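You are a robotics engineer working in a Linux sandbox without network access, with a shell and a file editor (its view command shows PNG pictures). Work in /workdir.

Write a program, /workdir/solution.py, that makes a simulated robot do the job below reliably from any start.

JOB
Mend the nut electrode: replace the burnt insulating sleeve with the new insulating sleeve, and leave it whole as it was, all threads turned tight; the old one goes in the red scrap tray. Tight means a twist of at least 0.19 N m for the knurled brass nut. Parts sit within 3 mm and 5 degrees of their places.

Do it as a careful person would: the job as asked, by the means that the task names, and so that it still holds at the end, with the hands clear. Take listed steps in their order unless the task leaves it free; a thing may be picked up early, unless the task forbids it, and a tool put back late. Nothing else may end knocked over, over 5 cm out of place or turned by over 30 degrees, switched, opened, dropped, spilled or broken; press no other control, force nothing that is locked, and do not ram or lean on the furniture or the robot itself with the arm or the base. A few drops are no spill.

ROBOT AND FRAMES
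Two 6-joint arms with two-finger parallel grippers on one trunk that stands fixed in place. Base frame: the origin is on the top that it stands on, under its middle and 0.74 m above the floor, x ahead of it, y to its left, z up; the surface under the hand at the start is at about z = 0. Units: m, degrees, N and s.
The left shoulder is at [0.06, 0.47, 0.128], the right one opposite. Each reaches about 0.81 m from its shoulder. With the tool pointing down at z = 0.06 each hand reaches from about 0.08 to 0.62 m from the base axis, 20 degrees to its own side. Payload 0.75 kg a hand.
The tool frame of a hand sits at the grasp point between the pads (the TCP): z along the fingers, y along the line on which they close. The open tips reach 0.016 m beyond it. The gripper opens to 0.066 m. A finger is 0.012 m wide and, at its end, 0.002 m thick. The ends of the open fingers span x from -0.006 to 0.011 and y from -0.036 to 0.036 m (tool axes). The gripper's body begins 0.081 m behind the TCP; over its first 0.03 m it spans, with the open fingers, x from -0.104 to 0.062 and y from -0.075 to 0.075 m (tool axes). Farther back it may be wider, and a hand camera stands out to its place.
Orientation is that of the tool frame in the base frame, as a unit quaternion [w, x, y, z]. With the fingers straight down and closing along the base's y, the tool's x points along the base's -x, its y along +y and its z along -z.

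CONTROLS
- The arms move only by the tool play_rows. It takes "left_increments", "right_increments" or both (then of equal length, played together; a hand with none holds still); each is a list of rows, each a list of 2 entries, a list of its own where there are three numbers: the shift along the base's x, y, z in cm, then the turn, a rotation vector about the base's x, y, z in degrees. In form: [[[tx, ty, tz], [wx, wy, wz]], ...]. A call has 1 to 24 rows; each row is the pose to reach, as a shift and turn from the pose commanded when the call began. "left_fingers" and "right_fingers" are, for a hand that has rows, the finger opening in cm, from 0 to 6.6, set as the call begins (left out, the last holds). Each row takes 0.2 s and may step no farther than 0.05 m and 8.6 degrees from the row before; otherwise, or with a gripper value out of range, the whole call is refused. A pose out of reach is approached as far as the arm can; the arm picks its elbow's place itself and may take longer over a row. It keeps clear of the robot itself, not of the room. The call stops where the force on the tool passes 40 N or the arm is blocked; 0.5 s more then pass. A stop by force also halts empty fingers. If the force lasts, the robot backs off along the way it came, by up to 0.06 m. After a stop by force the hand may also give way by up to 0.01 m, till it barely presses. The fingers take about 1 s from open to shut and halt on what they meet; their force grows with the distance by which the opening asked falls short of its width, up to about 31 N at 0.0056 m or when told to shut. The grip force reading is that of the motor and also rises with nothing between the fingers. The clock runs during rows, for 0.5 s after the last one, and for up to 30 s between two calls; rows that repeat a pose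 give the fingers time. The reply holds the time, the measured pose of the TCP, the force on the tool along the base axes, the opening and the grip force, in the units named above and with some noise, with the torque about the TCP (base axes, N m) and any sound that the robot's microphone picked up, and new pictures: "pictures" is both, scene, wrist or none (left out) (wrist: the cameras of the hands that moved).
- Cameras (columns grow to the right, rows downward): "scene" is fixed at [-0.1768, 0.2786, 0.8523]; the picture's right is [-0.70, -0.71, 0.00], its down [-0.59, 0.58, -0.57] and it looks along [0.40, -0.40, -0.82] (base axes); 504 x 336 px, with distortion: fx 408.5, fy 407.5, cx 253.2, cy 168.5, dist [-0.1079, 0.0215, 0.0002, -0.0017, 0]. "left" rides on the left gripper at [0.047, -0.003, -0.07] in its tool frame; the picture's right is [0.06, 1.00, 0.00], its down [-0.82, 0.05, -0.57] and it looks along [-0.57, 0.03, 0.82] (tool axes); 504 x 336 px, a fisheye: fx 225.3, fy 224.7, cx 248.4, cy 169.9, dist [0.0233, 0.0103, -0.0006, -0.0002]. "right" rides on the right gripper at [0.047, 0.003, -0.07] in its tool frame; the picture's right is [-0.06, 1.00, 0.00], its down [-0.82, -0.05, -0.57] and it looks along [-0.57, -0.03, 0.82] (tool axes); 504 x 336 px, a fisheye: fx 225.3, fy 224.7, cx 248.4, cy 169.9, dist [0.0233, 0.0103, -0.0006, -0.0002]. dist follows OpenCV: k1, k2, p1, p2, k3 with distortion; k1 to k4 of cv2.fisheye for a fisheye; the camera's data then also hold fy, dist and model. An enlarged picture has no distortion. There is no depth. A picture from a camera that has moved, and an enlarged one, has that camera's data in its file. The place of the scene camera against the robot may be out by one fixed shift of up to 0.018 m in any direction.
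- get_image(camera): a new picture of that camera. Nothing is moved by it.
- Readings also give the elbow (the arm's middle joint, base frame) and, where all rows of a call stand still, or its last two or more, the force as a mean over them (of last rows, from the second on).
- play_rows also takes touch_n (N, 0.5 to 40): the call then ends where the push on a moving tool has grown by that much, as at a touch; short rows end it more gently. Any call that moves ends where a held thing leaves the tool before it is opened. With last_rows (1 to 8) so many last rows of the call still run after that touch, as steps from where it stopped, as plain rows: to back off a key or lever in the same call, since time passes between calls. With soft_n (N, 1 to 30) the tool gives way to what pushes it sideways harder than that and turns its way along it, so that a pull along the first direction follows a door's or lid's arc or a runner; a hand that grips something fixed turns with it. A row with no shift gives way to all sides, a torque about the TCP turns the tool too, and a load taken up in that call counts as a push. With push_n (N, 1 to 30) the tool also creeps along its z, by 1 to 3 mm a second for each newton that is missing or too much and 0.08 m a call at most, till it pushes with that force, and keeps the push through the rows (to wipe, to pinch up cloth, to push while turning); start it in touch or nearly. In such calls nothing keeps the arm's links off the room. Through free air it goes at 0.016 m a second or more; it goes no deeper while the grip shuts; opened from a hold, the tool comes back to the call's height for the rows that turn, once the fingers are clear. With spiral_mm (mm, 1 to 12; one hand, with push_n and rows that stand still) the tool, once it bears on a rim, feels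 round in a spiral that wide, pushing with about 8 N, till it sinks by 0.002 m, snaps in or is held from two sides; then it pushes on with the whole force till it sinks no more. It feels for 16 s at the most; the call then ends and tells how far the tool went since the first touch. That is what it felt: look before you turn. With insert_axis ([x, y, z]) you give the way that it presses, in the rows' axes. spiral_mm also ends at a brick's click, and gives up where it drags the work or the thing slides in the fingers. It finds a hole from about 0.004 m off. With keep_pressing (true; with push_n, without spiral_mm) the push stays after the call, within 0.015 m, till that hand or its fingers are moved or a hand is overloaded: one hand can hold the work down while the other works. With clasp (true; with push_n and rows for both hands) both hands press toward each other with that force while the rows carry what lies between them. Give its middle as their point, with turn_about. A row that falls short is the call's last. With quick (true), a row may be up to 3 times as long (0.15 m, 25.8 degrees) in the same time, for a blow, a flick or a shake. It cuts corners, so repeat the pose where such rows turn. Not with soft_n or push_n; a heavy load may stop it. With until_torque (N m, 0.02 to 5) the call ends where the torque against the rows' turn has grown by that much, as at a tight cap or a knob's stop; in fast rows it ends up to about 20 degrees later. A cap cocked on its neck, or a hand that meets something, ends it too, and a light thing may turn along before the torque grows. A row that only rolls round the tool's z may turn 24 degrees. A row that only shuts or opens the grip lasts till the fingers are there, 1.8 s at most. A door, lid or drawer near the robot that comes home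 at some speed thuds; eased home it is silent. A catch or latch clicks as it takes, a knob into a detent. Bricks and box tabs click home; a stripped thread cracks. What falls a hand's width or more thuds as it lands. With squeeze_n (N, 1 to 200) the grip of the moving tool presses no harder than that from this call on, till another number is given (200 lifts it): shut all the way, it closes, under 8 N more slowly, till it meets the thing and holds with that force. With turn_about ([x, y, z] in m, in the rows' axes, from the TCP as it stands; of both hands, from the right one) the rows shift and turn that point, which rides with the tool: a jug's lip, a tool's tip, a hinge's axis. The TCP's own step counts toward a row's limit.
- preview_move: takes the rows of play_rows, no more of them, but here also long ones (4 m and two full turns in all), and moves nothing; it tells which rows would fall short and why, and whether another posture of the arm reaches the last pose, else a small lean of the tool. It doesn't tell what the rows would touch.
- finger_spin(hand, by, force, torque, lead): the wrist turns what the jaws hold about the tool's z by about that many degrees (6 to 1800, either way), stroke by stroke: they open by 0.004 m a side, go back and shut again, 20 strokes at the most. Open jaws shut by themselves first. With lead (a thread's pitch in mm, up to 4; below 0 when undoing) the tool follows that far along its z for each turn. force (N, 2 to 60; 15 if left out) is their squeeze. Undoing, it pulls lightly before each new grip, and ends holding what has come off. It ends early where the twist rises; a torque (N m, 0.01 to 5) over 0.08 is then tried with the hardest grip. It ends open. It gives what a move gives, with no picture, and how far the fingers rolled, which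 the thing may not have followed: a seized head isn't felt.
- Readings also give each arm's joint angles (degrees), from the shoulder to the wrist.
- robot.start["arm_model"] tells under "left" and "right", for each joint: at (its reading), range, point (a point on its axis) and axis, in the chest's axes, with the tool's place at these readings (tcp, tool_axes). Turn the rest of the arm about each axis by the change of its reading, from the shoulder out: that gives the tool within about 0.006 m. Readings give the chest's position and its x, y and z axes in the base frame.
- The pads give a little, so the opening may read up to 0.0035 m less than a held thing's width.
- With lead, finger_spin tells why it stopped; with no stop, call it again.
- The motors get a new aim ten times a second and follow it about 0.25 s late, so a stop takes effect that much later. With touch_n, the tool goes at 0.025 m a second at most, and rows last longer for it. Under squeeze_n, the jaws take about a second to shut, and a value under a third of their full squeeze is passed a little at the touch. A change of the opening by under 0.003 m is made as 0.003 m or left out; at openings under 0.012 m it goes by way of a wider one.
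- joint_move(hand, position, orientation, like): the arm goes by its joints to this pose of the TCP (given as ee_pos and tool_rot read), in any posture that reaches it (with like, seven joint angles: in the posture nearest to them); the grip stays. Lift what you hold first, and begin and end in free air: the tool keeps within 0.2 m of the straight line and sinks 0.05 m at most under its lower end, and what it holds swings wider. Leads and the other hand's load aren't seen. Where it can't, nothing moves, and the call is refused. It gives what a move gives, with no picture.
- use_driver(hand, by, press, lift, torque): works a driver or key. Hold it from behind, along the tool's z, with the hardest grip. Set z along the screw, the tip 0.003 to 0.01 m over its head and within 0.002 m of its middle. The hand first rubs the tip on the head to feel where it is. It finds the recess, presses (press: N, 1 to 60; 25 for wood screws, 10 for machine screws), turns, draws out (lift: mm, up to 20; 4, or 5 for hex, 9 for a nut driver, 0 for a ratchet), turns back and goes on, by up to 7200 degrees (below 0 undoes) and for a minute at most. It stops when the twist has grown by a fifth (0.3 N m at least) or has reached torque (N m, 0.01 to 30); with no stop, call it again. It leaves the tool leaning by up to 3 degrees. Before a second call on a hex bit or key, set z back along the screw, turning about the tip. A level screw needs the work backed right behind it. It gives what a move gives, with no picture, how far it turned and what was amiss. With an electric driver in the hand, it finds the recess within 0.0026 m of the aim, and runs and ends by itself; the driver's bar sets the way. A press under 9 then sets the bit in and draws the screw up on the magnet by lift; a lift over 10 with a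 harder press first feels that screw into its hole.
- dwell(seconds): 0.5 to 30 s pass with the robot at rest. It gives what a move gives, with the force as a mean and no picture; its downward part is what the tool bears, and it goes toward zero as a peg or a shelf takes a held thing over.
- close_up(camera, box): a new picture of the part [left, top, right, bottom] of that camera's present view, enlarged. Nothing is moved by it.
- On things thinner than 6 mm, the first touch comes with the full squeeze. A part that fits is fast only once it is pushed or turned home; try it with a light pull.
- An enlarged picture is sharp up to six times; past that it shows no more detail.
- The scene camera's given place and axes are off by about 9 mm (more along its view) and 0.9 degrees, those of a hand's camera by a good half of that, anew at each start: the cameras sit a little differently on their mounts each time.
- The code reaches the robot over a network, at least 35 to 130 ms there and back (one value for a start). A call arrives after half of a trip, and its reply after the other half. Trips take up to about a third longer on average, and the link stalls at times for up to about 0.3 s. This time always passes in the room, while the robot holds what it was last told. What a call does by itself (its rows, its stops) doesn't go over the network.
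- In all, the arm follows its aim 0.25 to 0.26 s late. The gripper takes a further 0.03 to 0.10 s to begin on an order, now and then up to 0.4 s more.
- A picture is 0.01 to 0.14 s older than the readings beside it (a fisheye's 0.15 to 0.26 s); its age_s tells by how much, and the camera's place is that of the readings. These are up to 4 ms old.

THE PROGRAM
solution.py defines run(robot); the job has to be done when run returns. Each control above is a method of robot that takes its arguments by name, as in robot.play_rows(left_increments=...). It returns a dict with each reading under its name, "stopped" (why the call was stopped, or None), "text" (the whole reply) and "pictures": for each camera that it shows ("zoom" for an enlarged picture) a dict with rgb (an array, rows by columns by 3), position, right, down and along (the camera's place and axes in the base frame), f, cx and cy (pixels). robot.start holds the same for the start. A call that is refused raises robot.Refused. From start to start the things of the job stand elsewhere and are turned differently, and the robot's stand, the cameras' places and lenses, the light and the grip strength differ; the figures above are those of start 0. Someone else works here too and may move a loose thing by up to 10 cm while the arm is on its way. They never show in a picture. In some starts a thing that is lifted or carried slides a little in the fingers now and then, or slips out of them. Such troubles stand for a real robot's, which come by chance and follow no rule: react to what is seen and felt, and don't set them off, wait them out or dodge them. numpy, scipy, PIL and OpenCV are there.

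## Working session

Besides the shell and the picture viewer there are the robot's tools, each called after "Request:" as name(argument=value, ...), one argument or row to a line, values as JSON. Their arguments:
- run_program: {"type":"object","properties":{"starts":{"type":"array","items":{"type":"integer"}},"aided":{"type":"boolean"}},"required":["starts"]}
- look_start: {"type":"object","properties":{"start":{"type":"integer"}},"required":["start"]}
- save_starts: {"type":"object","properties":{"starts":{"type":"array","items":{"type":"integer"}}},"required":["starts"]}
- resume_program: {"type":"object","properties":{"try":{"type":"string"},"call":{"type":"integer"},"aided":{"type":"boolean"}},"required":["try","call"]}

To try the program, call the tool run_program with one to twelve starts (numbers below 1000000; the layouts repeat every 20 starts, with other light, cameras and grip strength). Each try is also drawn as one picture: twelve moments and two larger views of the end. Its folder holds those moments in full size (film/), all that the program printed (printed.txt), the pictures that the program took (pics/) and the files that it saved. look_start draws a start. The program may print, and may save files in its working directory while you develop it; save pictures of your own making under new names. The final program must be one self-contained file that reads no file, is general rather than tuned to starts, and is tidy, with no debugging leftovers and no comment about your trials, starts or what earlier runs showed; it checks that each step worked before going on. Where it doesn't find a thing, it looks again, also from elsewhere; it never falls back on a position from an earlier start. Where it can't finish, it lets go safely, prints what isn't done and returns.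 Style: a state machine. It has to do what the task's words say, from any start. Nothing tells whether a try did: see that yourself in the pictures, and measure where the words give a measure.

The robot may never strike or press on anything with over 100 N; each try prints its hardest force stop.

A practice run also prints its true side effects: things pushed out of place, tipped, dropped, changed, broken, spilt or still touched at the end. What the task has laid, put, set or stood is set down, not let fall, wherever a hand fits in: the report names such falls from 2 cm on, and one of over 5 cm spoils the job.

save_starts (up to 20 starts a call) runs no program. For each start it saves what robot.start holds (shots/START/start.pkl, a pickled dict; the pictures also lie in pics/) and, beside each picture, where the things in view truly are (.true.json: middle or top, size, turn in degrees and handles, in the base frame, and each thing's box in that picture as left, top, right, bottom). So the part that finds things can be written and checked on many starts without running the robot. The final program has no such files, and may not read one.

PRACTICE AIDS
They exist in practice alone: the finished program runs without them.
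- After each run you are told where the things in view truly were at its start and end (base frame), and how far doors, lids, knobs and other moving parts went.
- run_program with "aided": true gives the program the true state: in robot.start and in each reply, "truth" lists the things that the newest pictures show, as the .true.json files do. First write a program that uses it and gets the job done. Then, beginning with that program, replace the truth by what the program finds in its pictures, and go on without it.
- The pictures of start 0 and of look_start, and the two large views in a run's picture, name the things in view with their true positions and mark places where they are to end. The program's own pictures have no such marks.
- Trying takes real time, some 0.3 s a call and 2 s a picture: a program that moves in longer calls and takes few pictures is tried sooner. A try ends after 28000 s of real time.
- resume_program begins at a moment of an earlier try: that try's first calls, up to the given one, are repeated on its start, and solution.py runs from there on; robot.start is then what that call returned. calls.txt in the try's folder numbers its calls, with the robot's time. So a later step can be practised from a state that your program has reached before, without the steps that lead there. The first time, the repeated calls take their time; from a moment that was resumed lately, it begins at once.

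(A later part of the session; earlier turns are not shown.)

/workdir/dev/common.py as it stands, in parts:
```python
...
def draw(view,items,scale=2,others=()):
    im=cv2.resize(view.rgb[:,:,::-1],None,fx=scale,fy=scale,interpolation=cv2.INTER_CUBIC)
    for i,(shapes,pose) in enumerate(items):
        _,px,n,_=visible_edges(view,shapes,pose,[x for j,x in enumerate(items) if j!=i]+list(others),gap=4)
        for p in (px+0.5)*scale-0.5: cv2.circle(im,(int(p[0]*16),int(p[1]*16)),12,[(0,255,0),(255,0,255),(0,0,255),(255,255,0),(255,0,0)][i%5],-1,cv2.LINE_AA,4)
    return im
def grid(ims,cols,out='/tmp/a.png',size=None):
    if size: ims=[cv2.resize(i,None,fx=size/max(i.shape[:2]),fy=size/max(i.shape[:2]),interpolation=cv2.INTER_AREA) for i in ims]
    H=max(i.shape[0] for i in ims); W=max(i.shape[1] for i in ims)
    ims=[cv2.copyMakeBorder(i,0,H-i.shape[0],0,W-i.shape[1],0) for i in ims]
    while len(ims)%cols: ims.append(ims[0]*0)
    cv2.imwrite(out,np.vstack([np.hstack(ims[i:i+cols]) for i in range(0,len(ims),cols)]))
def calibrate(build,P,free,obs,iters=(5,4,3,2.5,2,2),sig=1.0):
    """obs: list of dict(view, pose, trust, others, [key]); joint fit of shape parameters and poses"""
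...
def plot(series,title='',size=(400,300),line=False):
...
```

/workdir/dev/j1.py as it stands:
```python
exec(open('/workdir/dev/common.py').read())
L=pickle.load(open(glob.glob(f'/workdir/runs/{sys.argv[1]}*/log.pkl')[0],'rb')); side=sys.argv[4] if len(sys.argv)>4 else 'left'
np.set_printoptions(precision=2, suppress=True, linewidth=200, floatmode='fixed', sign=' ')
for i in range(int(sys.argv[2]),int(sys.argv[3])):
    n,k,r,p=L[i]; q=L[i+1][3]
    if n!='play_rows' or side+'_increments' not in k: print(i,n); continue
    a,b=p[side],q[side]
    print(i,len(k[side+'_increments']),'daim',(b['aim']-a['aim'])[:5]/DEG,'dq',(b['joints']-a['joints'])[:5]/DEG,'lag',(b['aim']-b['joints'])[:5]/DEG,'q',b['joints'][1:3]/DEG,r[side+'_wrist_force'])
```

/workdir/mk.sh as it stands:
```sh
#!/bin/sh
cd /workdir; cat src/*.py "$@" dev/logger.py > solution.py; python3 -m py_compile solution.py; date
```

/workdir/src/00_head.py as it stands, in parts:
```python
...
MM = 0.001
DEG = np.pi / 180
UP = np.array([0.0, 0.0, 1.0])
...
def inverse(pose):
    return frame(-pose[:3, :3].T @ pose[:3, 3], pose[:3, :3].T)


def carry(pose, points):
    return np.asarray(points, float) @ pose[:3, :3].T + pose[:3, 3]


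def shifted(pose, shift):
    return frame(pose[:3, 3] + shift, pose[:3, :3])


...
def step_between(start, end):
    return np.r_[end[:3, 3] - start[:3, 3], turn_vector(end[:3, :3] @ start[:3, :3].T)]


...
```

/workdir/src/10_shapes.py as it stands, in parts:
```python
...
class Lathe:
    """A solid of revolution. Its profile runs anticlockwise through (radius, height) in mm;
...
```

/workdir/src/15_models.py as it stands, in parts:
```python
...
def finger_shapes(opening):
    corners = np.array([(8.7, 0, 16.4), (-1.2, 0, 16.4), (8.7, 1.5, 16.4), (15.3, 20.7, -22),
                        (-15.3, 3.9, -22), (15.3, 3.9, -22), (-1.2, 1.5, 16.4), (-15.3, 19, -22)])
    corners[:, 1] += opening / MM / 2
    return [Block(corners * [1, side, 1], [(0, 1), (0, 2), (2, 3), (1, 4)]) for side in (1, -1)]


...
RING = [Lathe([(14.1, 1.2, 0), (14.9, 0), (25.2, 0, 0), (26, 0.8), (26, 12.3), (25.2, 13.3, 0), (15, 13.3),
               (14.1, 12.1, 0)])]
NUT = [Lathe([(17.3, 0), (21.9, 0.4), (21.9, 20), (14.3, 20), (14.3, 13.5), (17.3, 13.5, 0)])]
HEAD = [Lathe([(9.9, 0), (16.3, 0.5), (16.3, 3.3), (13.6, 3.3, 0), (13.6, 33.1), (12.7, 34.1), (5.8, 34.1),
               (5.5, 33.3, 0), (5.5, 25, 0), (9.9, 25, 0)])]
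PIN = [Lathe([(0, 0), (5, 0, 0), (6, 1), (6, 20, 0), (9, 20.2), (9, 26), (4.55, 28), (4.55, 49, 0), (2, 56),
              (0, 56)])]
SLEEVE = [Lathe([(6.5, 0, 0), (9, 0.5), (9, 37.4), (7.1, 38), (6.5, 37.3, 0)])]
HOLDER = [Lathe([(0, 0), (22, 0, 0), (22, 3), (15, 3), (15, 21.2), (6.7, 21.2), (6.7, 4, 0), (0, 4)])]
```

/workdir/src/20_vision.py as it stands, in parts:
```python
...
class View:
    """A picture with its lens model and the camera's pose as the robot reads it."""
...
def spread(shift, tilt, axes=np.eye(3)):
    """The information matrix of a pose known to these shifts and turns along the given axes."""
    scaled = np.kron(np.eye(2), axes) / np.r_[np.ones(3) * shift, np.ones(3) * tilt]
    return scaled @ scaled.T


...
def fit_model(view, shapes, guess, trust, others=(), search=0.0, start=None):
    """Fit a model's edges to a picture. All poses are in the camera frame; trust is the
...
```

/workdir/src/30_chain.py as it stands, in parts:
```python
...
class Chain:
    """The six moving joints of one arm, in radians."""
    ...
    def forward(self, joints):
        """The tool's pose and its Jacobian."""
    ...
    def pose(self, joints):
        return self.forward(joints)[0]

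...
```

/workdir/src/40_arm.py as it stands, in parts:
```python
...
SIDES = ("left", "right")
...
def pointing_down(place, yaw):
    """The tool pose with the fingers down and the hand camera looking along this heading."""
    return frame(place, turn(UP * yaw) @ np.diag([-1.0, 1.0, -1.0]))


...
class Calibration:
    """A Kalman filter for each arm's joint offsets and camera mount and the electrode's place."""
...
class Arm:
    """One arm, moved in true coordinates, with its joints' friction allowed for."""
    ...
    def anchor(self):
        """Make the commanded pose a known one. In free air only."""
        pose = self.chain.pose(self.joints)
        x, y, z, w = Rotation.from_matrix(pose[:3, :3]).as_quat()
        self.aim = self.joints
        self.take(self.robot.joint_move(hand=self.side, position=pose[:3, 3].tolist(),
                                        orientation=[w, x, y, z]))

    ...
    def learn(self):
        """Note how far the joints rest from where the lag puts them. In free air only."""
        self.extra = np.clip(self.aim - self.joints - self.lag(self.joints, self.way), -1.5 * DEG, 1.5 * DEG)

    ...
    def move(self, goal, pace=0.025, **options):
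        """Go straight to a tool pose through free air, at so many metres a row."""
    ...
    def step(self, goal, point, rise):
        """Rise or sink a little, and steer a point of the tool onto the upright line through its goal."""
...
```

```bash
cd /workdir; cat > dev/j2.py <<'E'
exec(open('/workdir/dev/common.py').read())
rows=[]
for run in ('012','013_start0','013_start1','014','011','010'):
  f=glob.glob(f'/workdir/runs/{run}*/log.pkl')
  if not f: continue
  L=pickle.load(open(f[0],'rb')); ch={s:Chain(L[0][2],s) for s in SIDES}
  for i in range(2,len(L)-1):
    n,k,r,p=L[i]; q=L[i+1][3]
    for side in SIDES:
        if n!='play_rows' or side+'_increments' not in k or side not in p or 'aim' not in p[side]: continue
        a,b=p[side],q[side]; da=(b['aim']-a['aim'])/DEG; dq=(b['joints']-a['joints'])/DEG; lag=(b['aim']-b['joints'])/DEG
        pa,pq=ch[side].pose(b['aim']),ch[side].pose(b['joints'])
        rows.append(dict(run=run,i=i,t=r['time'],n=len(k[side+'_increments']),da=da,dq=dq,lag=lag,q=b['joints']/DEG,aimp=pa[:3,3],p=pq[:3,3],inc=np.array(k[side+'_increments'][-1][0])*10,F=r[side+'_wrist_force'],side=side))
pickle.dump(rows,open('/tmp/rows.pkl','wb'))
R=[r for r in rows if r['n']==2 and r['dq'][2]>0.1 and r['dq'][4]<-0.1 and r['F'][2]<3.5 and r['da'][2]>0]
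print(len(R))
l3=np.array([r['lag'][2] for r in R]); l5=np.array([r['lag'][4] for r in R]); l2=np.array([r['lag'][1] for r in R])
ims=[plot([(l3,l5)],'lag3 v lag5'),plot([([r['da'][2] for r in R],l3)],'da3 v lag3'),plot([([r['aimp'][2]*1000 for r in R],l3)],'aim z v lag3'),plot([([r['aimp'][2]*1000%10 for r in R],l3)],'aim z mod10 v lag3'),
 plot([([r['t']%1 for r in R],l3)],'t mod1'),plot([(l2,l3)],'lag2 v lag3')]
S=[r for r in R if r['run']=='014']
ims+=[plot([([r['t'] for r in S if a<r['t']<b],[r['lag'][2] for r in S if a<r['t']<b])],'t',line=True) for a,b in ((0,200),(200,400),(400,500))]
grid(ims,3)
E
python3 dev/j2.py
```

```text
214
```

View /tmp/a.png

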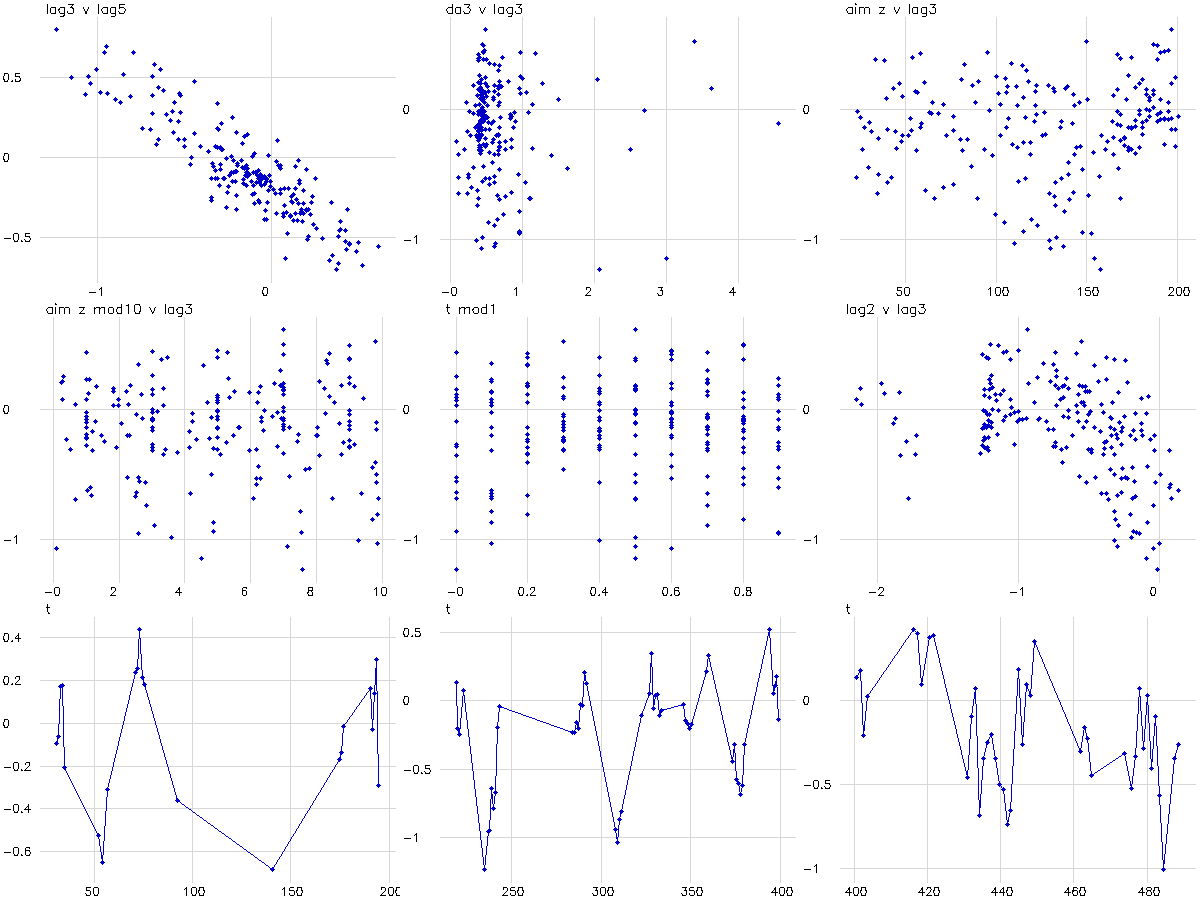

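```bash
cd /workdir; cat > dev/j3.py <<'E'
exec(open('/workdir/dev/common.py').read())
rows=[]
for run in ('012','013_start0','013_start1','014','011','010'):
  f=glob.glob(f'/workdir/runs/{run}*/log.pkl')
  if not f: continue
  L=pickle.load(open(f[0],'rb')); ch={s:Chain(L[0][2],s) for s in SIDES}
  for i in range(2,len(L)-1):
    n,k,r,p=L[i]; q=L[i+1][3]
    for side in SIDES:
        if n!='play_rows' or side+'_increments' not in k or side not in p or 'aim' not in p[side]: continue
        a,b=p[side],q[side]; da=(b['aim']-a['aim'])/DEG; dq=(b['joints']-a['joints'])/DEG; lag=(b['aim']-b['joints'])/DEG
        J=ch[side].forward(b['joints'])[1]; tau=-J.T@np.r_[r[side+'_wrist_force'],r[side+'_torque']]
        rows.append(dict(run=run,i=i,t=r['time'],n=len(k[side+'_increments']),da=da,dq=dq,lag=lag,q=b['joints']/DEG,tau=tau,F=r[side+'_wrist_force'],side=side))
pickle.dump(rows,open('/tmp/rows.pkl','wb'))
ims=[]
for j in range(6):
    R=[r for r in rows if r['n']==2 and abs(r['F'][2])<5.5 and abs(r['dq'][j])<3]
    ims.append(plot([([np.clip(r['dq'][j],-1.5,1.5) for r in R if r['run']==u],[r['tau'][j] for r in R if r['run']==u]) for u in ('014','012','013_start1','010')],'dq v tau j%d'%(j+1)))
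for j in range(6):
    R=[r for r in rows if r['n']==2 and abs(r['F'][2])<5.5 and abs(r['dq'][j])<3 and abs(r['lag'][j])<2.5]
    ims.append(plot([([r['lag'][j] for r in R if r['run']==u],[r['tau'][j] for r in R if r['run']==u]) for u in ('014','012','013_start1','010')],'lag v tau j%d'%(j+1)))
grid(ims,3)
E
python3 dev/j3.py
```

```text
(no output)
```

View /tmp/a.png

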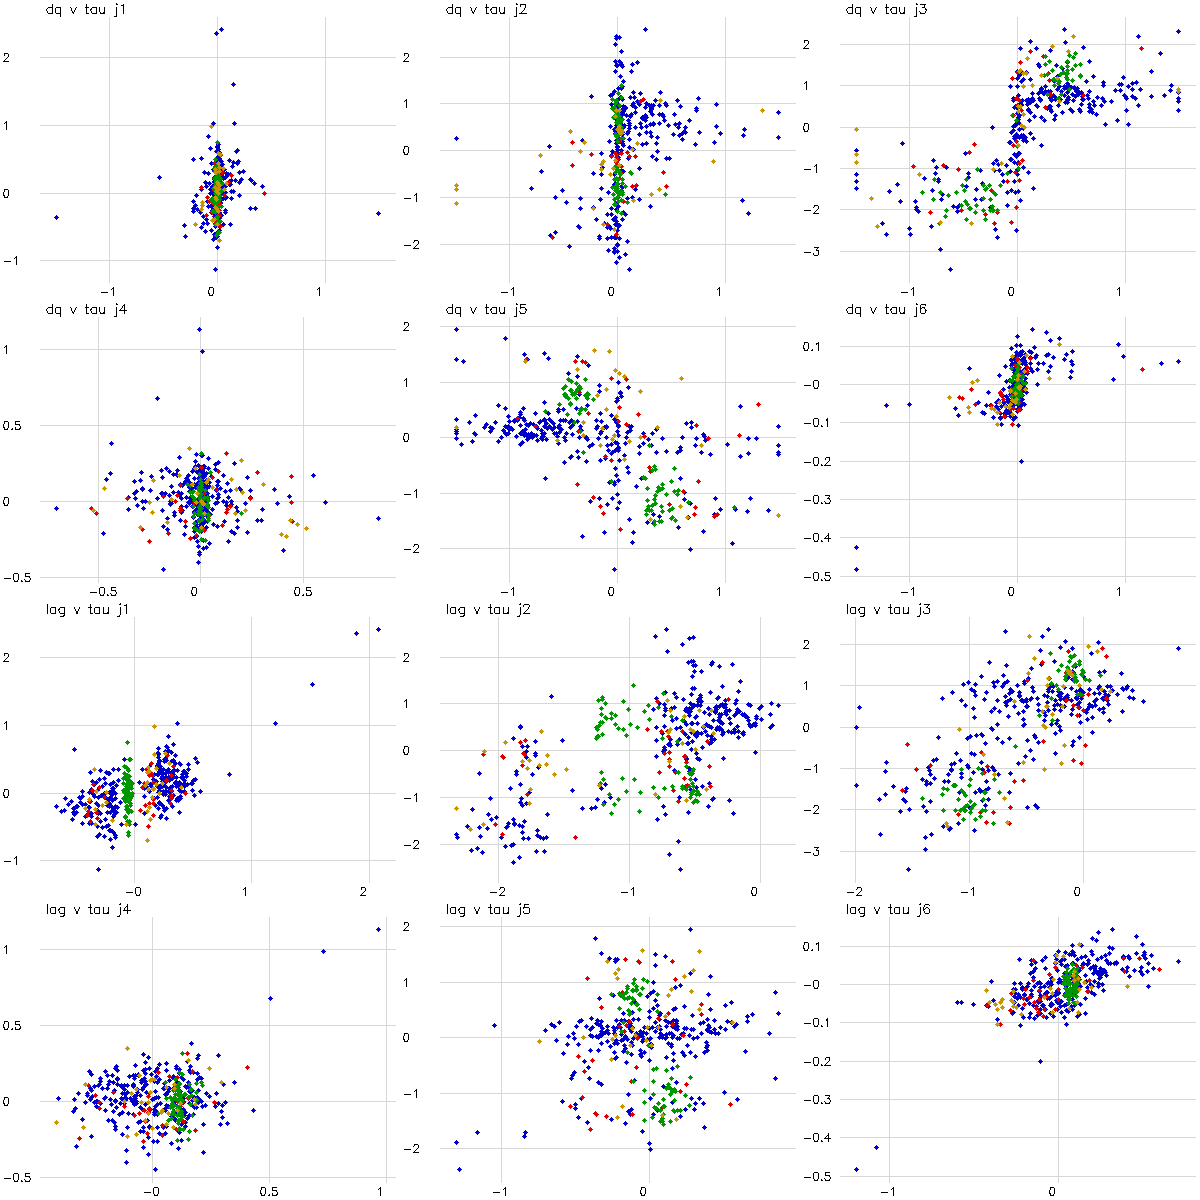

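```bash
cd /workdir; cat dev/e9.py; head -c 2500 runs/013_start1/printed.txt; python3 dev/j1.py 013_start1 10 40 | cut -c1-190
```

```text
def experiment(robot):
    cal=Calibration(); L,R=[Arm(robot,s,cal) for s in SIDES]; robot.arms={'left':L,'right':R}
    for a in (L,R): a.anchor()
    R.move(pointing_down([0.28,-0.25,0.25],45*DEG))
    P=lambda z:pointing_down([0.2,0.0,z],-73*DEG)
    L.move(P(0.22)); L.move(P(0.16))
    q=L.aim
    for rep in range(2):
        for z in list(range(0,40,2))+list(range(40,0,-2)):
            q=L.chain.solve(P(0.165+z*MM),q); robot.note={'z':z}; L.play([q,q])
    robot.note={}
    L.play([q])
real time 48
10 2 daim [ 0.00  0.01 -0.39 -0.00  0.39] dq [ 0.03  0.02 -0.29 -0.00  0.35] lag [-0.10 -0.52 -1.22  0.11  0.24] q [ 27.81  62.91] [-1.1, 5.4, -1.4]
11 2 daim [ 0.00  0.01 -0.40 -0.00  0.39] dq [-0.02  0.12 -0.89  0.00  0.66] lag [-0.08 -0.63 -0.74  0.10 -0.03] q [ 27.93  62.03] [-1.2, 5.8, -1.4]
12 2 daim [ 0.00  0.01 -0.40 -0.00  0.39] dq [-0.01 -0.02 -0.25 -0.00  0.27] lag [-0.06 -0.60 -0.89  0.11  0.09] q [ 27.91  61.77] [-1.6, 6.9, -2.2]
13 2 daim [ 0.00  0.02 -0.41 -0.00  0.39] dq [ 0.01 -0.01 -0.22  0.04  0.30] lag [-0.07 -0.56 -1.07  0.07  0.19] q [ 27.90  61.55] [-2.3, 6.6, -2.4]
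14 2 daim [ 0.00  0.02 -0.42 -0.00  0.40] dq [-0.01  0.00 -0.44 -0.04  0.42] lag [-0.07 -0.54 -1.05  0.10  0.16] q [ 27.90  61.11] [-1.9, 6.7, -2.3]
15 2 daim [ 0.00  0.02 -0.42 -0.00  0.40] dq [ 0.02  0.03 -0.48 -0.00  0.49] lag [-0.09 -0.55 -0.99  0.11  0.07] q [ 27.93  60.63] [-1.9, 6.7, -1.8]
16 2 daim [ 0.00  0.03 -0.43 -0.00  0.40] dq [ 0.00 -0.00 -0.44  0.00  0.39] lag [-0.09 -0.52 -0.98  0.11  0.08] q [ 27.92  60.19] [-2.5, 7.7, -1.8]
17 2 daim [ 0.00  0.03 -0.43 -0.00  0.40] dq [-0.02  0.04 -0.47 -0.01  0.41] lag [-0.08 -0.53 -0.94  0.11  0.07] q [ 27.97  59.72] [-2.5, 7.4, -2.7]
18 2 daim [ 0.00  0.04 -0.44 -0.00  0.41] dq [-0.01  0.04 -0.39 -0.00  0.34] lag [-0.07 -0.53 -0.99  0.11  0.14] q [ 28.01  59.32] [-2.3, 7.5, -2.2]
19 2 daim [ 0.00  0.04 -0.45 -0.00  0.41] dq [ 0.00  0.03 -0.32  0.04  0.37] lag [-0.07 -0.52 -1.12  0.08  0.17] q [ 28.04  59.01] [-2.0, 4.8, -1.7]
20 2 daim [ 0.00  0.04 -0.45 -0.00  0.41] dq [ 0.00  0.04 -0.67 -0.03  0.50] lag [-0.08 -0.52 -0.90  0.11  0.08] q [ 28.08  58.33] [-2.9, 7.2, -2.9]
21 2 daim [ 0.00  0.05 -0.46 -0.00  0.41] dq [-0.00  0.01 -0.32 -0.00  0.41] lag [-0.07 -0.48 -1.05  0.11  0.09] q [ 28.08  58.01] [-1.4, 6.4, -3.1]
22 2 daim [ 0.00  0.05 -0.47 -0.00  0.42] dq [-0.01  0.09 -0.72 -0.00  0.54] lag [-0.07 -0.52 -0.79  0.11 -0.04] q [ 28.17  57.29] [-2.1, 7.6, -3.4]
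23 2 daim [ 0.00  0.06 -0.48 -0.00  0.42] dq [ 0.01  0.04 -0.23  0.00  0.29] lag [-0.08 -0.50 -1.04  0.11  0.10] q [ 28.21  57.06] [-1.8, 6.3, -3.1]
24 2 daim [ 0.00  0.06 -0.48 -0.00  0.42] dq [-0.00  0.07 -0.66 -0.00  0.51] lag [-0.08 -0.51 -0.86  0.11  0.02] q [ 28.28  56.40] [-2.9, 7.0, -2.7]
25 2 daim [ 0.00  0.06 -0.49 -0.00  0.43] dq [-0.04  0.02 -0.30 -0.01  0.35] lag [-0.04 -0.47 -1.05  0.12  0.09] q [ 28.30  56.10] [-2.5, 7.7, -3.1]
26 2 daim [ 0.00  0.07 -0.50 -0.00  0.43] dq [ 0.02  0.13 -0.77  0.01  0.56] lag [-0.06 -0.52 -0.78  0.12 -0.04] q [ 28.43  55.33] [-2.2, 4.2, -1.6]
27 2 daim [-0.00 -0.07  0.50  0.00 -0.43] dq [-0.01  0.00 -0.01  0.02 -0.31] lag [-0.06 -0.60 -0.27  0.09 -0.15] q [ 28.44  55.32] [-0.7, 0.9, 1.3]
28 2 daim [-0.00 -0.06  0.49  0.00 -0.43] dq [ 0.00  0.02  0.28  0.02 -0.40] lag [-0.06 -0.68 -0.06  0.08 -0.18] q [ 28.45  55.60] [0.8, -1.7, 1.9]
29 2 daim [-0.00 -0.06  0.48  0.00 -0.42] dq [ 0.02  0.01  0.58 -0.04 -0.46] lag [-0.08 -0.75 -0.16  0.11 -0.14] q [ 28.46  56.18] [0.8, -2.2, 2.9]
30 2 daim [-0.00 -0.06  0.48  0.00 -0.42] dq [ 0.00  0.05  0.39  0.00 -0.44] lag [-0.08 -0.85 -0.07  0.11 -0.12] q [ 28.50  56.57] [1.0, -3.3, 1.9]
31 2 daim [-0.00 -0.05  0.47  0.00 -0.42] dq [ 0.00 -0.01  0.35  0.00 -0.34] lag [-0.08 -0.88  0.05  0.11 -0.20] q [ 28.49  56.92] [1.4, -2.7, 2.2]
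32 2 daim [-0.00 -0.05  0.46  0.00 -0.41] dq [-0.04  0.04  0.59  0.02 -0.53] lag [-0.05 -0.97 -0.08  0.10 -0.08] q [ 28.53  57.51] [1.1, -3.1, 3.3]
33 2 daim [-0.00 -0.04  0.45  0.00 -0.41] dq [ 0.02  0.01  0.40 -0.00 -0.34] lag [-0.07 -1.02 -0.03  0.10 -0.15] q [ 28.54  57.91] [1.2, -2.8, 1.2]
34 2 daim [-0.00 -0.04  0.45  0.00 -0.41] dq [ 0.02 -0.01  0.46  0.01 -0.44] lag [-0.09 -1.05 -0.04  0.09 -0.12] q [ 28.53  58.37] [1.8, -4.2, 2.7]
35 2 daim [-0.00 -0.04  0.44  0.00 -0.41] dq [-0.01  0.02  0.25 -0.00 -0.27] lag [-0.08 -1.11  0.15  0.10 -0.26] q [ 28.55  58.63] [2.0, -4.0, 1.8]
36 2 daim [-0.00 -0.03  0.43  0.00 -0.40] dq [-0.03  0.00  0.59 -0.01 -0.48] lag [-0.06 -1.14 -0.01  0.11 -0.18] q [ 28.55  59.21] [1.5, -3.6, 1.8]
37 2 daim [-0.00 -0.03  0.43  0.00 -0.40] dq [-0.00  0.01  0.43  0.00 -0.40] lag [-0.06 -1.18 -0.00  0.11 -0.18] q [ 28.56  59.64] [0.4, -4.3, 1.9]
38 2 daim [-0.00 -0.02  0.42  0.00 -0.40] dq [-0.01 -0.02  0.52 -0.00 -0.49] lag [-0.04 -1.19 -0.10  0.11 -0.09] q [ 28.54  60.16] [1.9, -4.6, 2.6]
39 2 daim [-0.00 -0.02  0.42  0.00 -0.40] dq [ 0.02  0.04  0.32  0.01 -0.38] lag [-0.06 -1.24 -0.01  0.11 -0.11] q [ 28.58  60.48] [1.1, -5.0, 1.4]
```

```bash
cd /workdir; cat > dev/e11.py <<'E'
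def experiment(robot):
    cal=Calibration(); L,R=[Arm(robot,s,cal) for s in SIDES]; robot.arms={'left':L,'right':R}
    for a in (L,R): a.anchor()
    R.move(pointing_down([0.3,-0.3,0.28],35*DEG),fingers=0)
    A=L; point=[0,0,0.04]; res={}
    def descend(goal,mode,stride):
        out=[]; target=carry(goal,point)
        while carry(A.tool,point)[2]-target[2]>0.003:
            q0,e0=A.joints,A.extra
            A.step(goal,point,-stride*MM); e1=A.extra; A.learn()
            if mode<1:
                moved=(A.joints-q0)*A.way>0.05*DEG
                A.extra=np.where(moved,e1+mode*(A.extra-e1),A.extra)
            out.append(carry(A.tool,point)-target)
        return np.array(out)/MM
    A.move(pointing_down([0.16,0.03,0.2],-77*DEG),fingers=0)
    for rep in range(2):
      for xy in ([0.16,0.03],[0.17,-0.05]):
        for mode,stride in ((1,3.5),(0.5,3.5),(1,6),(0.5,6),(0.25,5)):
            G=pointing_down(xy+[0.09],-77*DEG); A.move(shifted(G,UP*0.07)); A.move(shifted(G,UP*0.05))
            o=descend(G,mode,stride); res.setdefault((mode,stride),[]).append(o)
    for k,v in res.items():
        e=np.vstack([o[1:,:2] for o in v]); d=np.linalg.norm(e,axis=1); dz=np.concatenate([np.diff(o[:,2]) for o in v])
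        print(k,len(d),'rms',e.std(0),e.mean(0),'p50 %.2f p90 %.2f max %.2f'%(*np.percentile(d,[50,90]),d.max()),'dz %.1f +- %.1f'%(dz.mean(),dz.std()))
E
./mk.sh dev/e11.py
```

```text
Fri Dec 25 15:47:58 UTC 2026
```

Request:
run_program(
  starts=[0,20,40,60],
  aided=true,
)

```text
start 0: the program ran to its end; ended at 295 s after 263 calls; force stops 0; side effects: none; picture: runs/015_start0/film.png
truly, at the start (base frame, m): new insulating sleeve middle [0.189, 0.099, 0.019], turned -161.0 degrees; black guide pin middle [0.25, 0.02, 0.096], turned -90.0 degrees; copper head middle [0.25, 0.02, 0.087], turned -90.0 degrees; white spatter ring middle [0.25, 0.02, 0.087], turned -90.0 degrees; knurled brass nut middle [0.25, 0.02, 0.07], turned -90.0 degrees; scrap top [0.162, -0.273, 0.004], turned -72.0 degrees; leaflet middle [0.476, 0.051, 0.133], turned -93.0 degrees; pin holder middle [0.27, 0.16, 0.011], turned -90.0 degrees; red scrap tray middle [0.162, -0.273, 0.015], turned -72.0 degrees
truly, at the end (base frame, m): new insulating sleeve middle [0.189, 0.099, 0.019], turned -161.0 degrees; black guide pin middle [0.25, 0.02, 0.096], turned -90.0 degrees; copper head middle [0.25, 0.02, 0.087], turned -90.0 degrees; white spatter ring middle [0.25, 0.02, 0.087], turned -90.0 degrees; knurled brass nut middle [0.25, 0.02, 0.07], turned -90.0 degrees; scrap top [0.162, -0.273, 0.004], turned -72.0 degrees; red scrap tray middle [0.162, -0.273, 0.015], turned -72.0 degrees; pin holder middle [0.27, 0.16, 0.011], turned -90.0 degrees; leaflet middle [0.476, 0.051, 0.133], turned -93.0 degrees
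(1, 3.5) 53 rms [0.72 0.87] [-0.06  0.03] p50 0.79 p90 1.88 max 2.73 dz -3.6 +- 1.7
(0.5, 3.5) 49 rms [0.69 0.71] [0.03 0.21] p50 0.76 p90 1.62 max 2.37 dz -3.7 +- 1.4
(1, 6) 31 rms [0.65 0.69] [0.19 0.11] p50 0.75 p90 1.75 max 2.18 dz -5.9 +- 1.8
(0.5, 6) 30 rms [0.5  0.61] [-0.3   0.42] p50 0.92 p90 1.42 max 1.74 dz -6.1 +- 0.9
(0.25, 5) 36 rms [0.87 1.11] [-0.1  -0.14] p50 1.36 p90 1.95 max 2.30 dz -5.0 +- 1.6
real time 148

start 20: the program ran to its end; ended at 290 s after 266 calls; force stops 0; side effects: none; picture: runs/015_start20/film.png
truly, at the start (base frame, m): new insulating sleeve middle [0.189, 0.099, 0.019], turned -161.0 degrees; black guide pin middle [0.25, 0.02, 0.096], turned -90.0 degrees; copper head middle [0.25, 0.02, 0.087], turned -90.0 degrees; white spatter ring middle [0.25, 0.02, 0.087], turned -90.0 degrees; knurled brass nut middle [0.25, 0.02, 0.07], turned -90.0 degrees; scrap top [0.162, -0.273, 0.004], turned -72.0 degrees; leaflet middle [0.476, 0.051, 0.133], turned -93.0 degrees; pin holder middle [0.27, 0.16, 0.011], turned -90.0 degrees; red scrap tray middle [0.162, -0.273, 0.015], turned -72.0 degrees
truly, at the end (base frame, m): new insulating sleeve middle [0.189, 0.099, 0.019], turned -161.0 degrees; black guide pin middle [0.25, 0.02, 0.096], turned -90.0 degrees; copper head middle [0.25, 0.02, 0.087], turned -90.0 degrees; white spatter ring middle [0.25, 0.02, 0.087], turned -90.0 degrees; knurled brass nut middle [0.25, 0.02, 0.07], turned -90.0 degrees; scrap top [0.162, -0.273, 0.004], turned -72.0 degrees; red scrap tray middle [0.162, -0.273, 0.015], turned -72.0 degrees; pin holder middle [0.27, 0.16, 0.011], turned -90.0 degrees; leaflet middle [0.476, 0.051, 0.133], turned -93.0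 degrees
(1, 3.5) 54 rms [0.56 0.61] [-0.09  0.03] p50 0.59 p90 1.38 max 1.67 dz -3.4 +- 1.1
(0.5, 3.5) 51 rms [0.53 0.49] [0.32 0.07] p50 0.60 p90 1.22 max 1.68 dz -3.5 +- 1.0
(1, 6) 31 rms [0.54 0.52] [0.21 0.06] p50 0.63 p90 1.09 max 1.67 dz -5.8 +- 1.1
(0.5, 6) 29 rms [0.65 0.43] [0.01 0.03] p50 0.50 p90 1.27 max 1.63 dz -5.9 +- 0.9
(0.25, 5) 37 rms [0.61 0.42] [-0.06  0.21] p50 0.56 p90 1.20 max 1.73 dz -5.0 +- 0.8
real time 147

start 40: the program ran to its end; ended at 282 s after 262 calls; force stops 0; side effects: none; picture: runs/015_start40/film.png
truly, at the start (base frame, m): new insulating sleeve middle [0.189, 0.099, 0.019], turned -161.0 degrees; black guide pin middle [0.25, 0.02, 0.096], turned -90.0 degrees; copper head middle [0.25, 0.02, 0.087], turned -90.0 degrees; white spatter ring middle [0.25, 0.02, 0.087], turned -90.0 degrees; knurled brass nut middle [0.25, 0.02, 0.07], turned -90.0 degrees; scrap top [0.162, -0.273, 0.004], turned -72.0 degrees; pin holder middle [0.27, 0.16, 0.011], turned -90.0 degrees; leaflet middle [0.476, 0.051, 0.133], turned -93.0 degrees; red scrap tray middle [0.162, -0.273, 0.015], turned -72.0 degrees
truly, at the end (base frame, m): new insulating sleeve middle [0.189, 0.099, 0.019], turned -161.0 degrees; black guide pin middle [0.25, 0.02, 0.096], turned -90.0 degrees; copper head middle [0.25, 0.02, 0.087], turned -90.0 degrees; white spatter ring middle [0.25, 0.02, 0.087], turned -90.0 degrees; knurled brass nut middle [0.25, 0.02, 0.07], turned -90.0 degrees; scrap top [0.162, -0.273, 0.004], turned -72.0 degrees; red scrap tray middle [0.162, -0.273, 0.015], turned -72.0 degrees; pin holder middle [0.27, 0.16, 0.011], turned -90.0 degrees; leaflet middle [0.476, 0.051, 0.133], turned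 -93.0 degrees
(1, 3.5) 52 rms [0.59 0.91] [0.16 0.1 ] p50 0.81 p90 1.69 max 3.50 dz -3.6 +- 1.3
(0.5, 3.5) 51 rms [0.74 0.77] [-0.05  0.  ] p50 0.85 p90 1.58 max 2.42 dz -3.7 +- 1.3
(1, 6) 31 rms [0.55 0.8 ] [ 0.06 -0.05] p50 0.58 p90 1.35 max 3.17 dz -5.8 +- 1.7
(0.5, 6) 31 rms [0.7  0.68] [ 0.01 -0.01] p50 0.76 p90 1.46 max 1.82 dz -5.9 +- 1.4
(0.25, 5) 33 rms [0.89 0.73] [0.23 0.29] p50 0.97 p90 1.71 max 3.31 dz -5.5 +- 1.4
real time 144

start 60: the program ran to its end; ended at 265 s after 262 calls; force stops 0; side effects: none; picture: runs/015_start60/film.png
truly, at the start (base frame, m): new insulating sleeve middle [0.189, 0.099, 0.019], turned -161.0 degrees; black guide pin middle [0.25, 0.02, 0.096], turned -90.0 degrees; copper head middle [0.25, 0.02, 0.087], turned -90.0 degrees; white spatter ring middle [0.25, 0.02, 0.087], turned -90.0 degrees; knurled brass nut middle [0.25, 0.02, 0.07], turned -90.0 degrees; scrap top [0.162, -0.273, 0.004], turned -72.0 degrees; pin holder middle [0.27, 0.16, 0.011], turned -90.0 degrees; leaflet middle [0.476, 0.051, 0.133], turned -93.0 degrees; red scrap tray middle [0.162, -0.273, 0.015], turned -72.0 degrees
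truly, at the end (base frame, m): new insulating sleeve middle [0.189, 0.099, 0.019], turned -161.0 degrees; black guide pin middle [0.25, 0.02, 0.096], turned -90.0 degrees; copper head middle [0.25, 0.02, 0.087], turned -90.0 degrees; white spatter ring middle [0.25, 0.02, 0.087], turned -90.0 degrees; knurled brass nut middle [0.25, 0.02, 0.07], turned -90.0 degrees; scrap top [0.162, -0.273, 0.004], turned -72.0 degrees; red scrap tray middle [0.162, -0.273, 0.015], turned -72.0 degrees; pin holder middle [0.27, 0.16, 0.011], turned -90.0 degrees; leaflet middle [0.476, 0.051, 0.133], turned -93.0 degrees
(1, 3.5) 52 rms [0.53 0.64] [-0.02 -0.14] p50 0.63 p90 1.19 max 2.23 dz -3.4 +- 1.2
(0.5, 3.5) 52 rms [0.49 0.57] [0.15 0.08] p50 0.54 p90 1.14 max 2.29 dz -3.5 +- 0.9
(1, 6) 29 rms [0.64 0.64] [0.23 0.05] p50 0.76 p90 1.34 max 2.04 dz -5.9 +- 0.7
(0.5, 6) 33 rms [0.65 0.68] [0.16 0.04] p50 0.67 p90 1.65 max 2.19 dz -5.6 +- 1.5
(0.25, 5) 32 rms [0.43 0.77] [0.01 0.2 ] p50 0.64 p90 1.35 max 1.82 dz -5.7 +- 1.1
real time 134
```

```bash
cd /workdir; cat > dev/n1.py <<'E'
exec(open('/workdir/dev/common.py').read())
name=sys.argv[1]; sh={'nut':NUT,'pin':PIN,'head':HEAD,'holder':HOLDER,'old':SLEEVE,'new':SLEEVE,'ring':RING}[name]
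L=pickle.load(open('/workdir/runs/014_start0/log.pkl','rb')); ims=[]
for i,(n,k,r,p) in enumerate(L):
    if n=='close_up' and p['note'].get('look')==name:
        v=View(r['pictures']['zoom']); a=p[k['camera']]; back=inverse(a['camera']); g=back@p['note']['guess']
        oth=[(finger_shapes(a['opening']),inverse(a['mount']))]
        f=fit_model(v,sh,g,spread([.004,.004,.0015],0.5*DEG,back[:3,:3]),oth,search=0.005); print(i,f.support,v.rgb.shape)
        ims+=[draw(v,[(sh,f.pose)],1,oth)]
    if n=='close_up' and p['note'].get('side')==name: ims.append(r['pictures']['zoom']['rgb'][:,:,::-1].copy())
grid([np.clip(255*(i/255.)**float(sys.argv[2]),0,255).astype(np.uint8) for i in ims],3,size=600)
E
python3 dev/n1.py nut 0.8
```

```text
98 0.4630071599045346 (504, 504, 3)
114 0.48549323017408125 (504, 504, 3)
125 0.47770700636942676 (504, 504, 3)
352 0.5472636815920398 (504, 504, 3)
364 0.49407114624505927 (504, 504, 3)
379 0.4617117117117117 (504, 504, 3)
```

View /tmp/a.png

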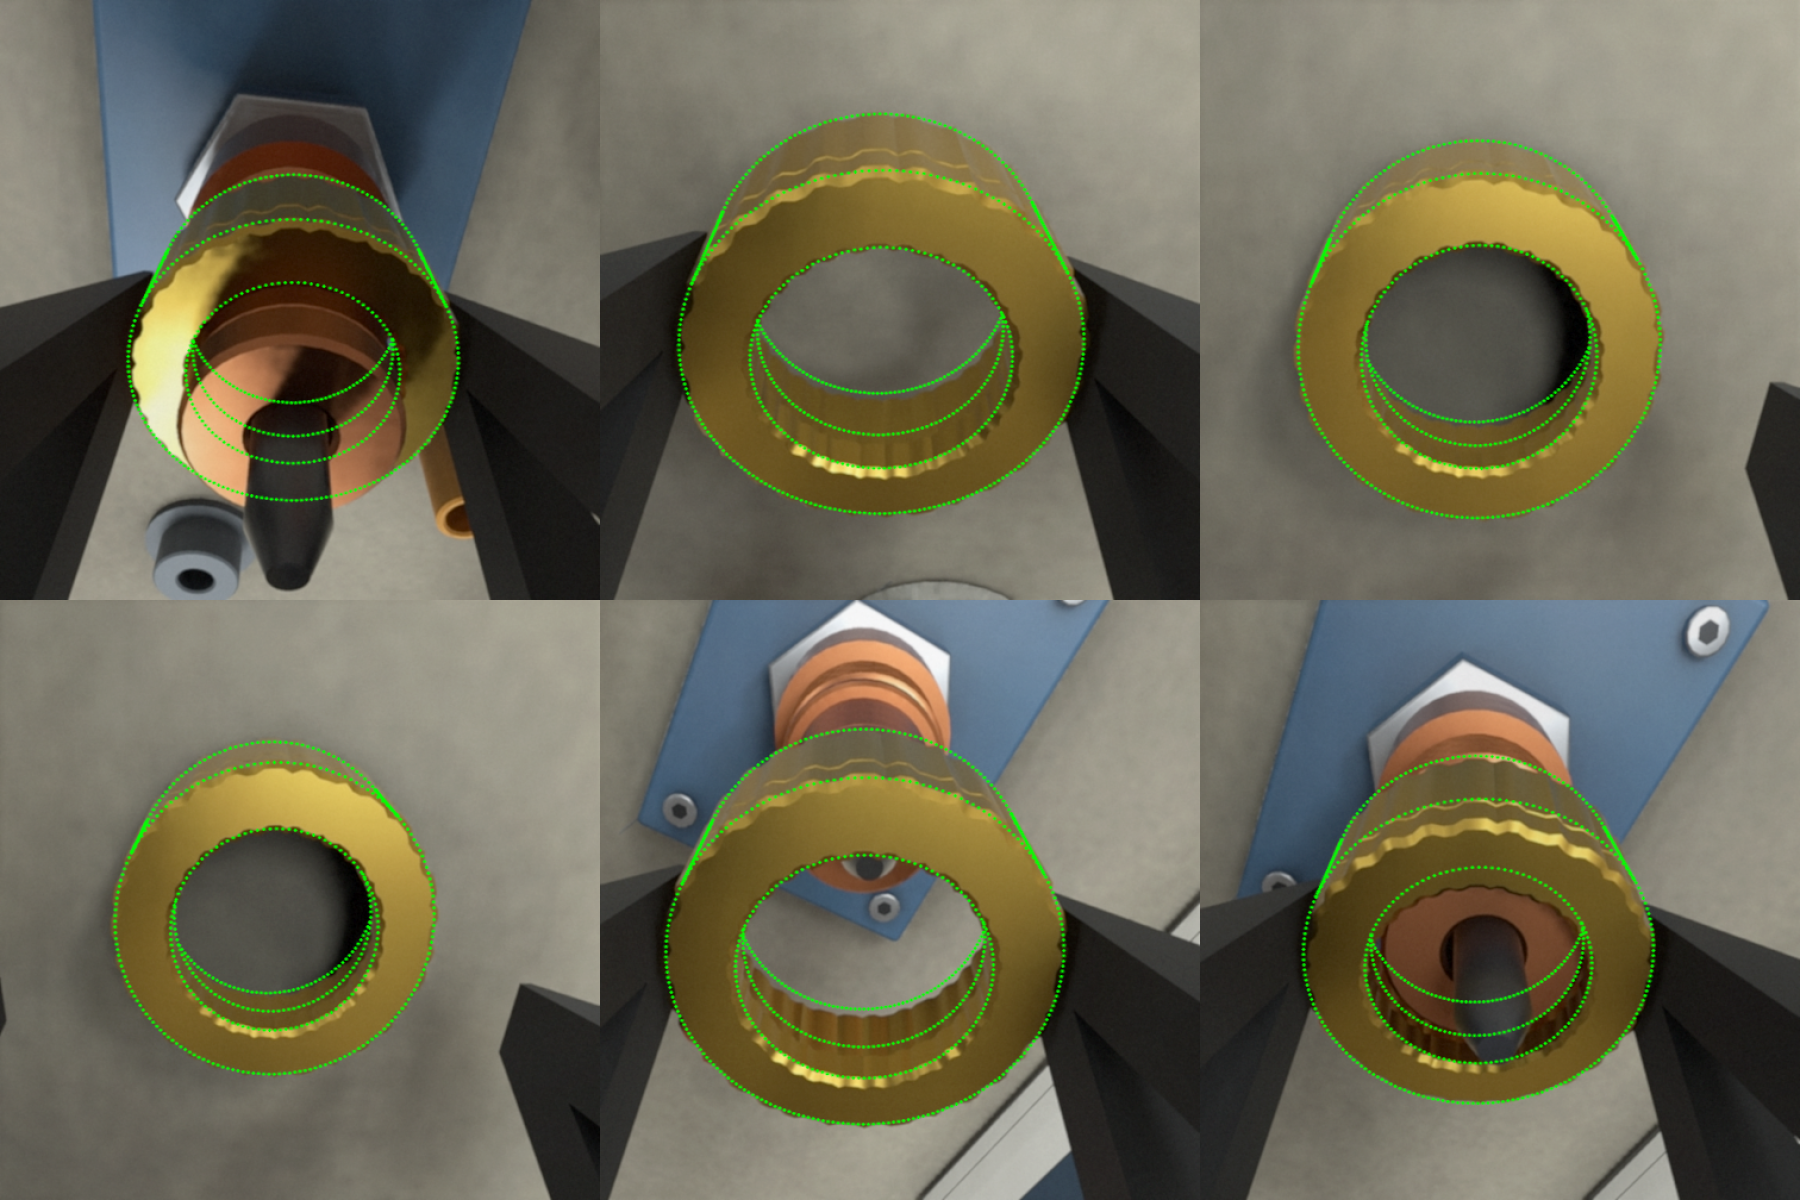

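```bash
cd /workdir; cat > dev/n2.py <<'E'
exec(open('/workdir/dev/common.py').read())
def half(pic,k):
    p=dict(pic); p['rgb']=cv2.resize(pic['rgb'],None,fx=k,fy=k,interpolation=cv2.INTER_AREA); p['f']=pic['f']*k; p['cx']=(pic['cx']+.5)*k-.5; p['cy']=(pic['cy']+.5)*k-.5; p.pop('fy',None); return p
P=dict(ro=21.8,zb=0.7,zt=19.2,rt=21.0,ri=15.0,rh=14.3,zh=19.2,rb=17.6)
def build(P,o=None): return [Lathe([(P['rb'],0.7),(18.4,0,0),(21,0,0),(P['ro'],P['zb']),(P['ro'],P['zt'],0),(P['rt'],20),(P['ri'],20),(P['rh'],P['zh'],0),(P['rh'],13.5,0),(P['rb'],13.5,0)])]
L=pickle.load(open('/workdir/runs/014_start0/log.pkl','rb')); obs=[]
for i,(n,k,r,p) in enumerate(L):
    if n=='close_up' and p['note'].get('look')=='nut' and i not in (98,379):
        v=View(half(r['pictures']['zoom'],0.5)); a=p[k['camera']]; back=inverse(a['camera']); g=back@p['note']['guess']
        oth=[(finger_shapes(a['opening']),inverse(a['mount']))]; tr=spread([.004,.004,.0015],0.3*DEG,back[:3,:3])
        f=fit_model(v,build(P),g,tr,oth,search=0.005); print(i,f.support)
        obs.append(dict(view=v,pose=f.pose,guess=g,trust=tr,others=oth,cam=a['camera']))
P=calibrate(build,P,['ro','zb','rt','ri','rb'],obs)
for o in obs: print(o['support'],step_between(o['cam']@o['guess'],o['cam']@o['pose'])*np.r_[[1000]*3,[57.3]*3])
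ims=[draw(o['view'],[(build(P),o['pose'])],2,o['others']) for o in obs]
ims+=[r['pictures']['zoom']['rgb'][:,:,::-1].copy() for n,k,r,p in L if n=='close_up' and p['note'].get('side')=='pin']
grid([np.clip(255*(i/255.)**0.7,0,255).astype(np.uint8) for i in ims],3,size=504)
E
python3 dev/n2.py
```

```text
114 0.7123893805309734
125 0.7058823529411765
352 0.6242774566473989
364 0.7149321266968326
reach 5 support 0.630 min 0.543
reach 4 support 0.745 min 0.735
reach 3 support 0.790 min 0.778
reach 2.5 support 0.808 min 0.793
reach 2 support 0.804 min 0.796
reach 2 support 0.793 min 0.783
{'ro': (22.27, 0.18), 'zb': (0.22, 0.4), 'rt': (21.49, 0.17), 'ri': (14.98, 0.12), 'rb': (17.3, 0.1)}
0.7955555555555556 [ 0.175 -0.913 -0.444  0.059  0.211 -0.   ]
0.7892156862745098 [ 0.56  -1.062 -0.639  0.03   0.103 -0.   ]
0.8045977011494253 [-0.231  4.281  0.252  0.143  0.081 -0.   ]
0.7828054298642534 [ 0.097 -0.608  1.112 -0.015  0.023 -0.   ]
```

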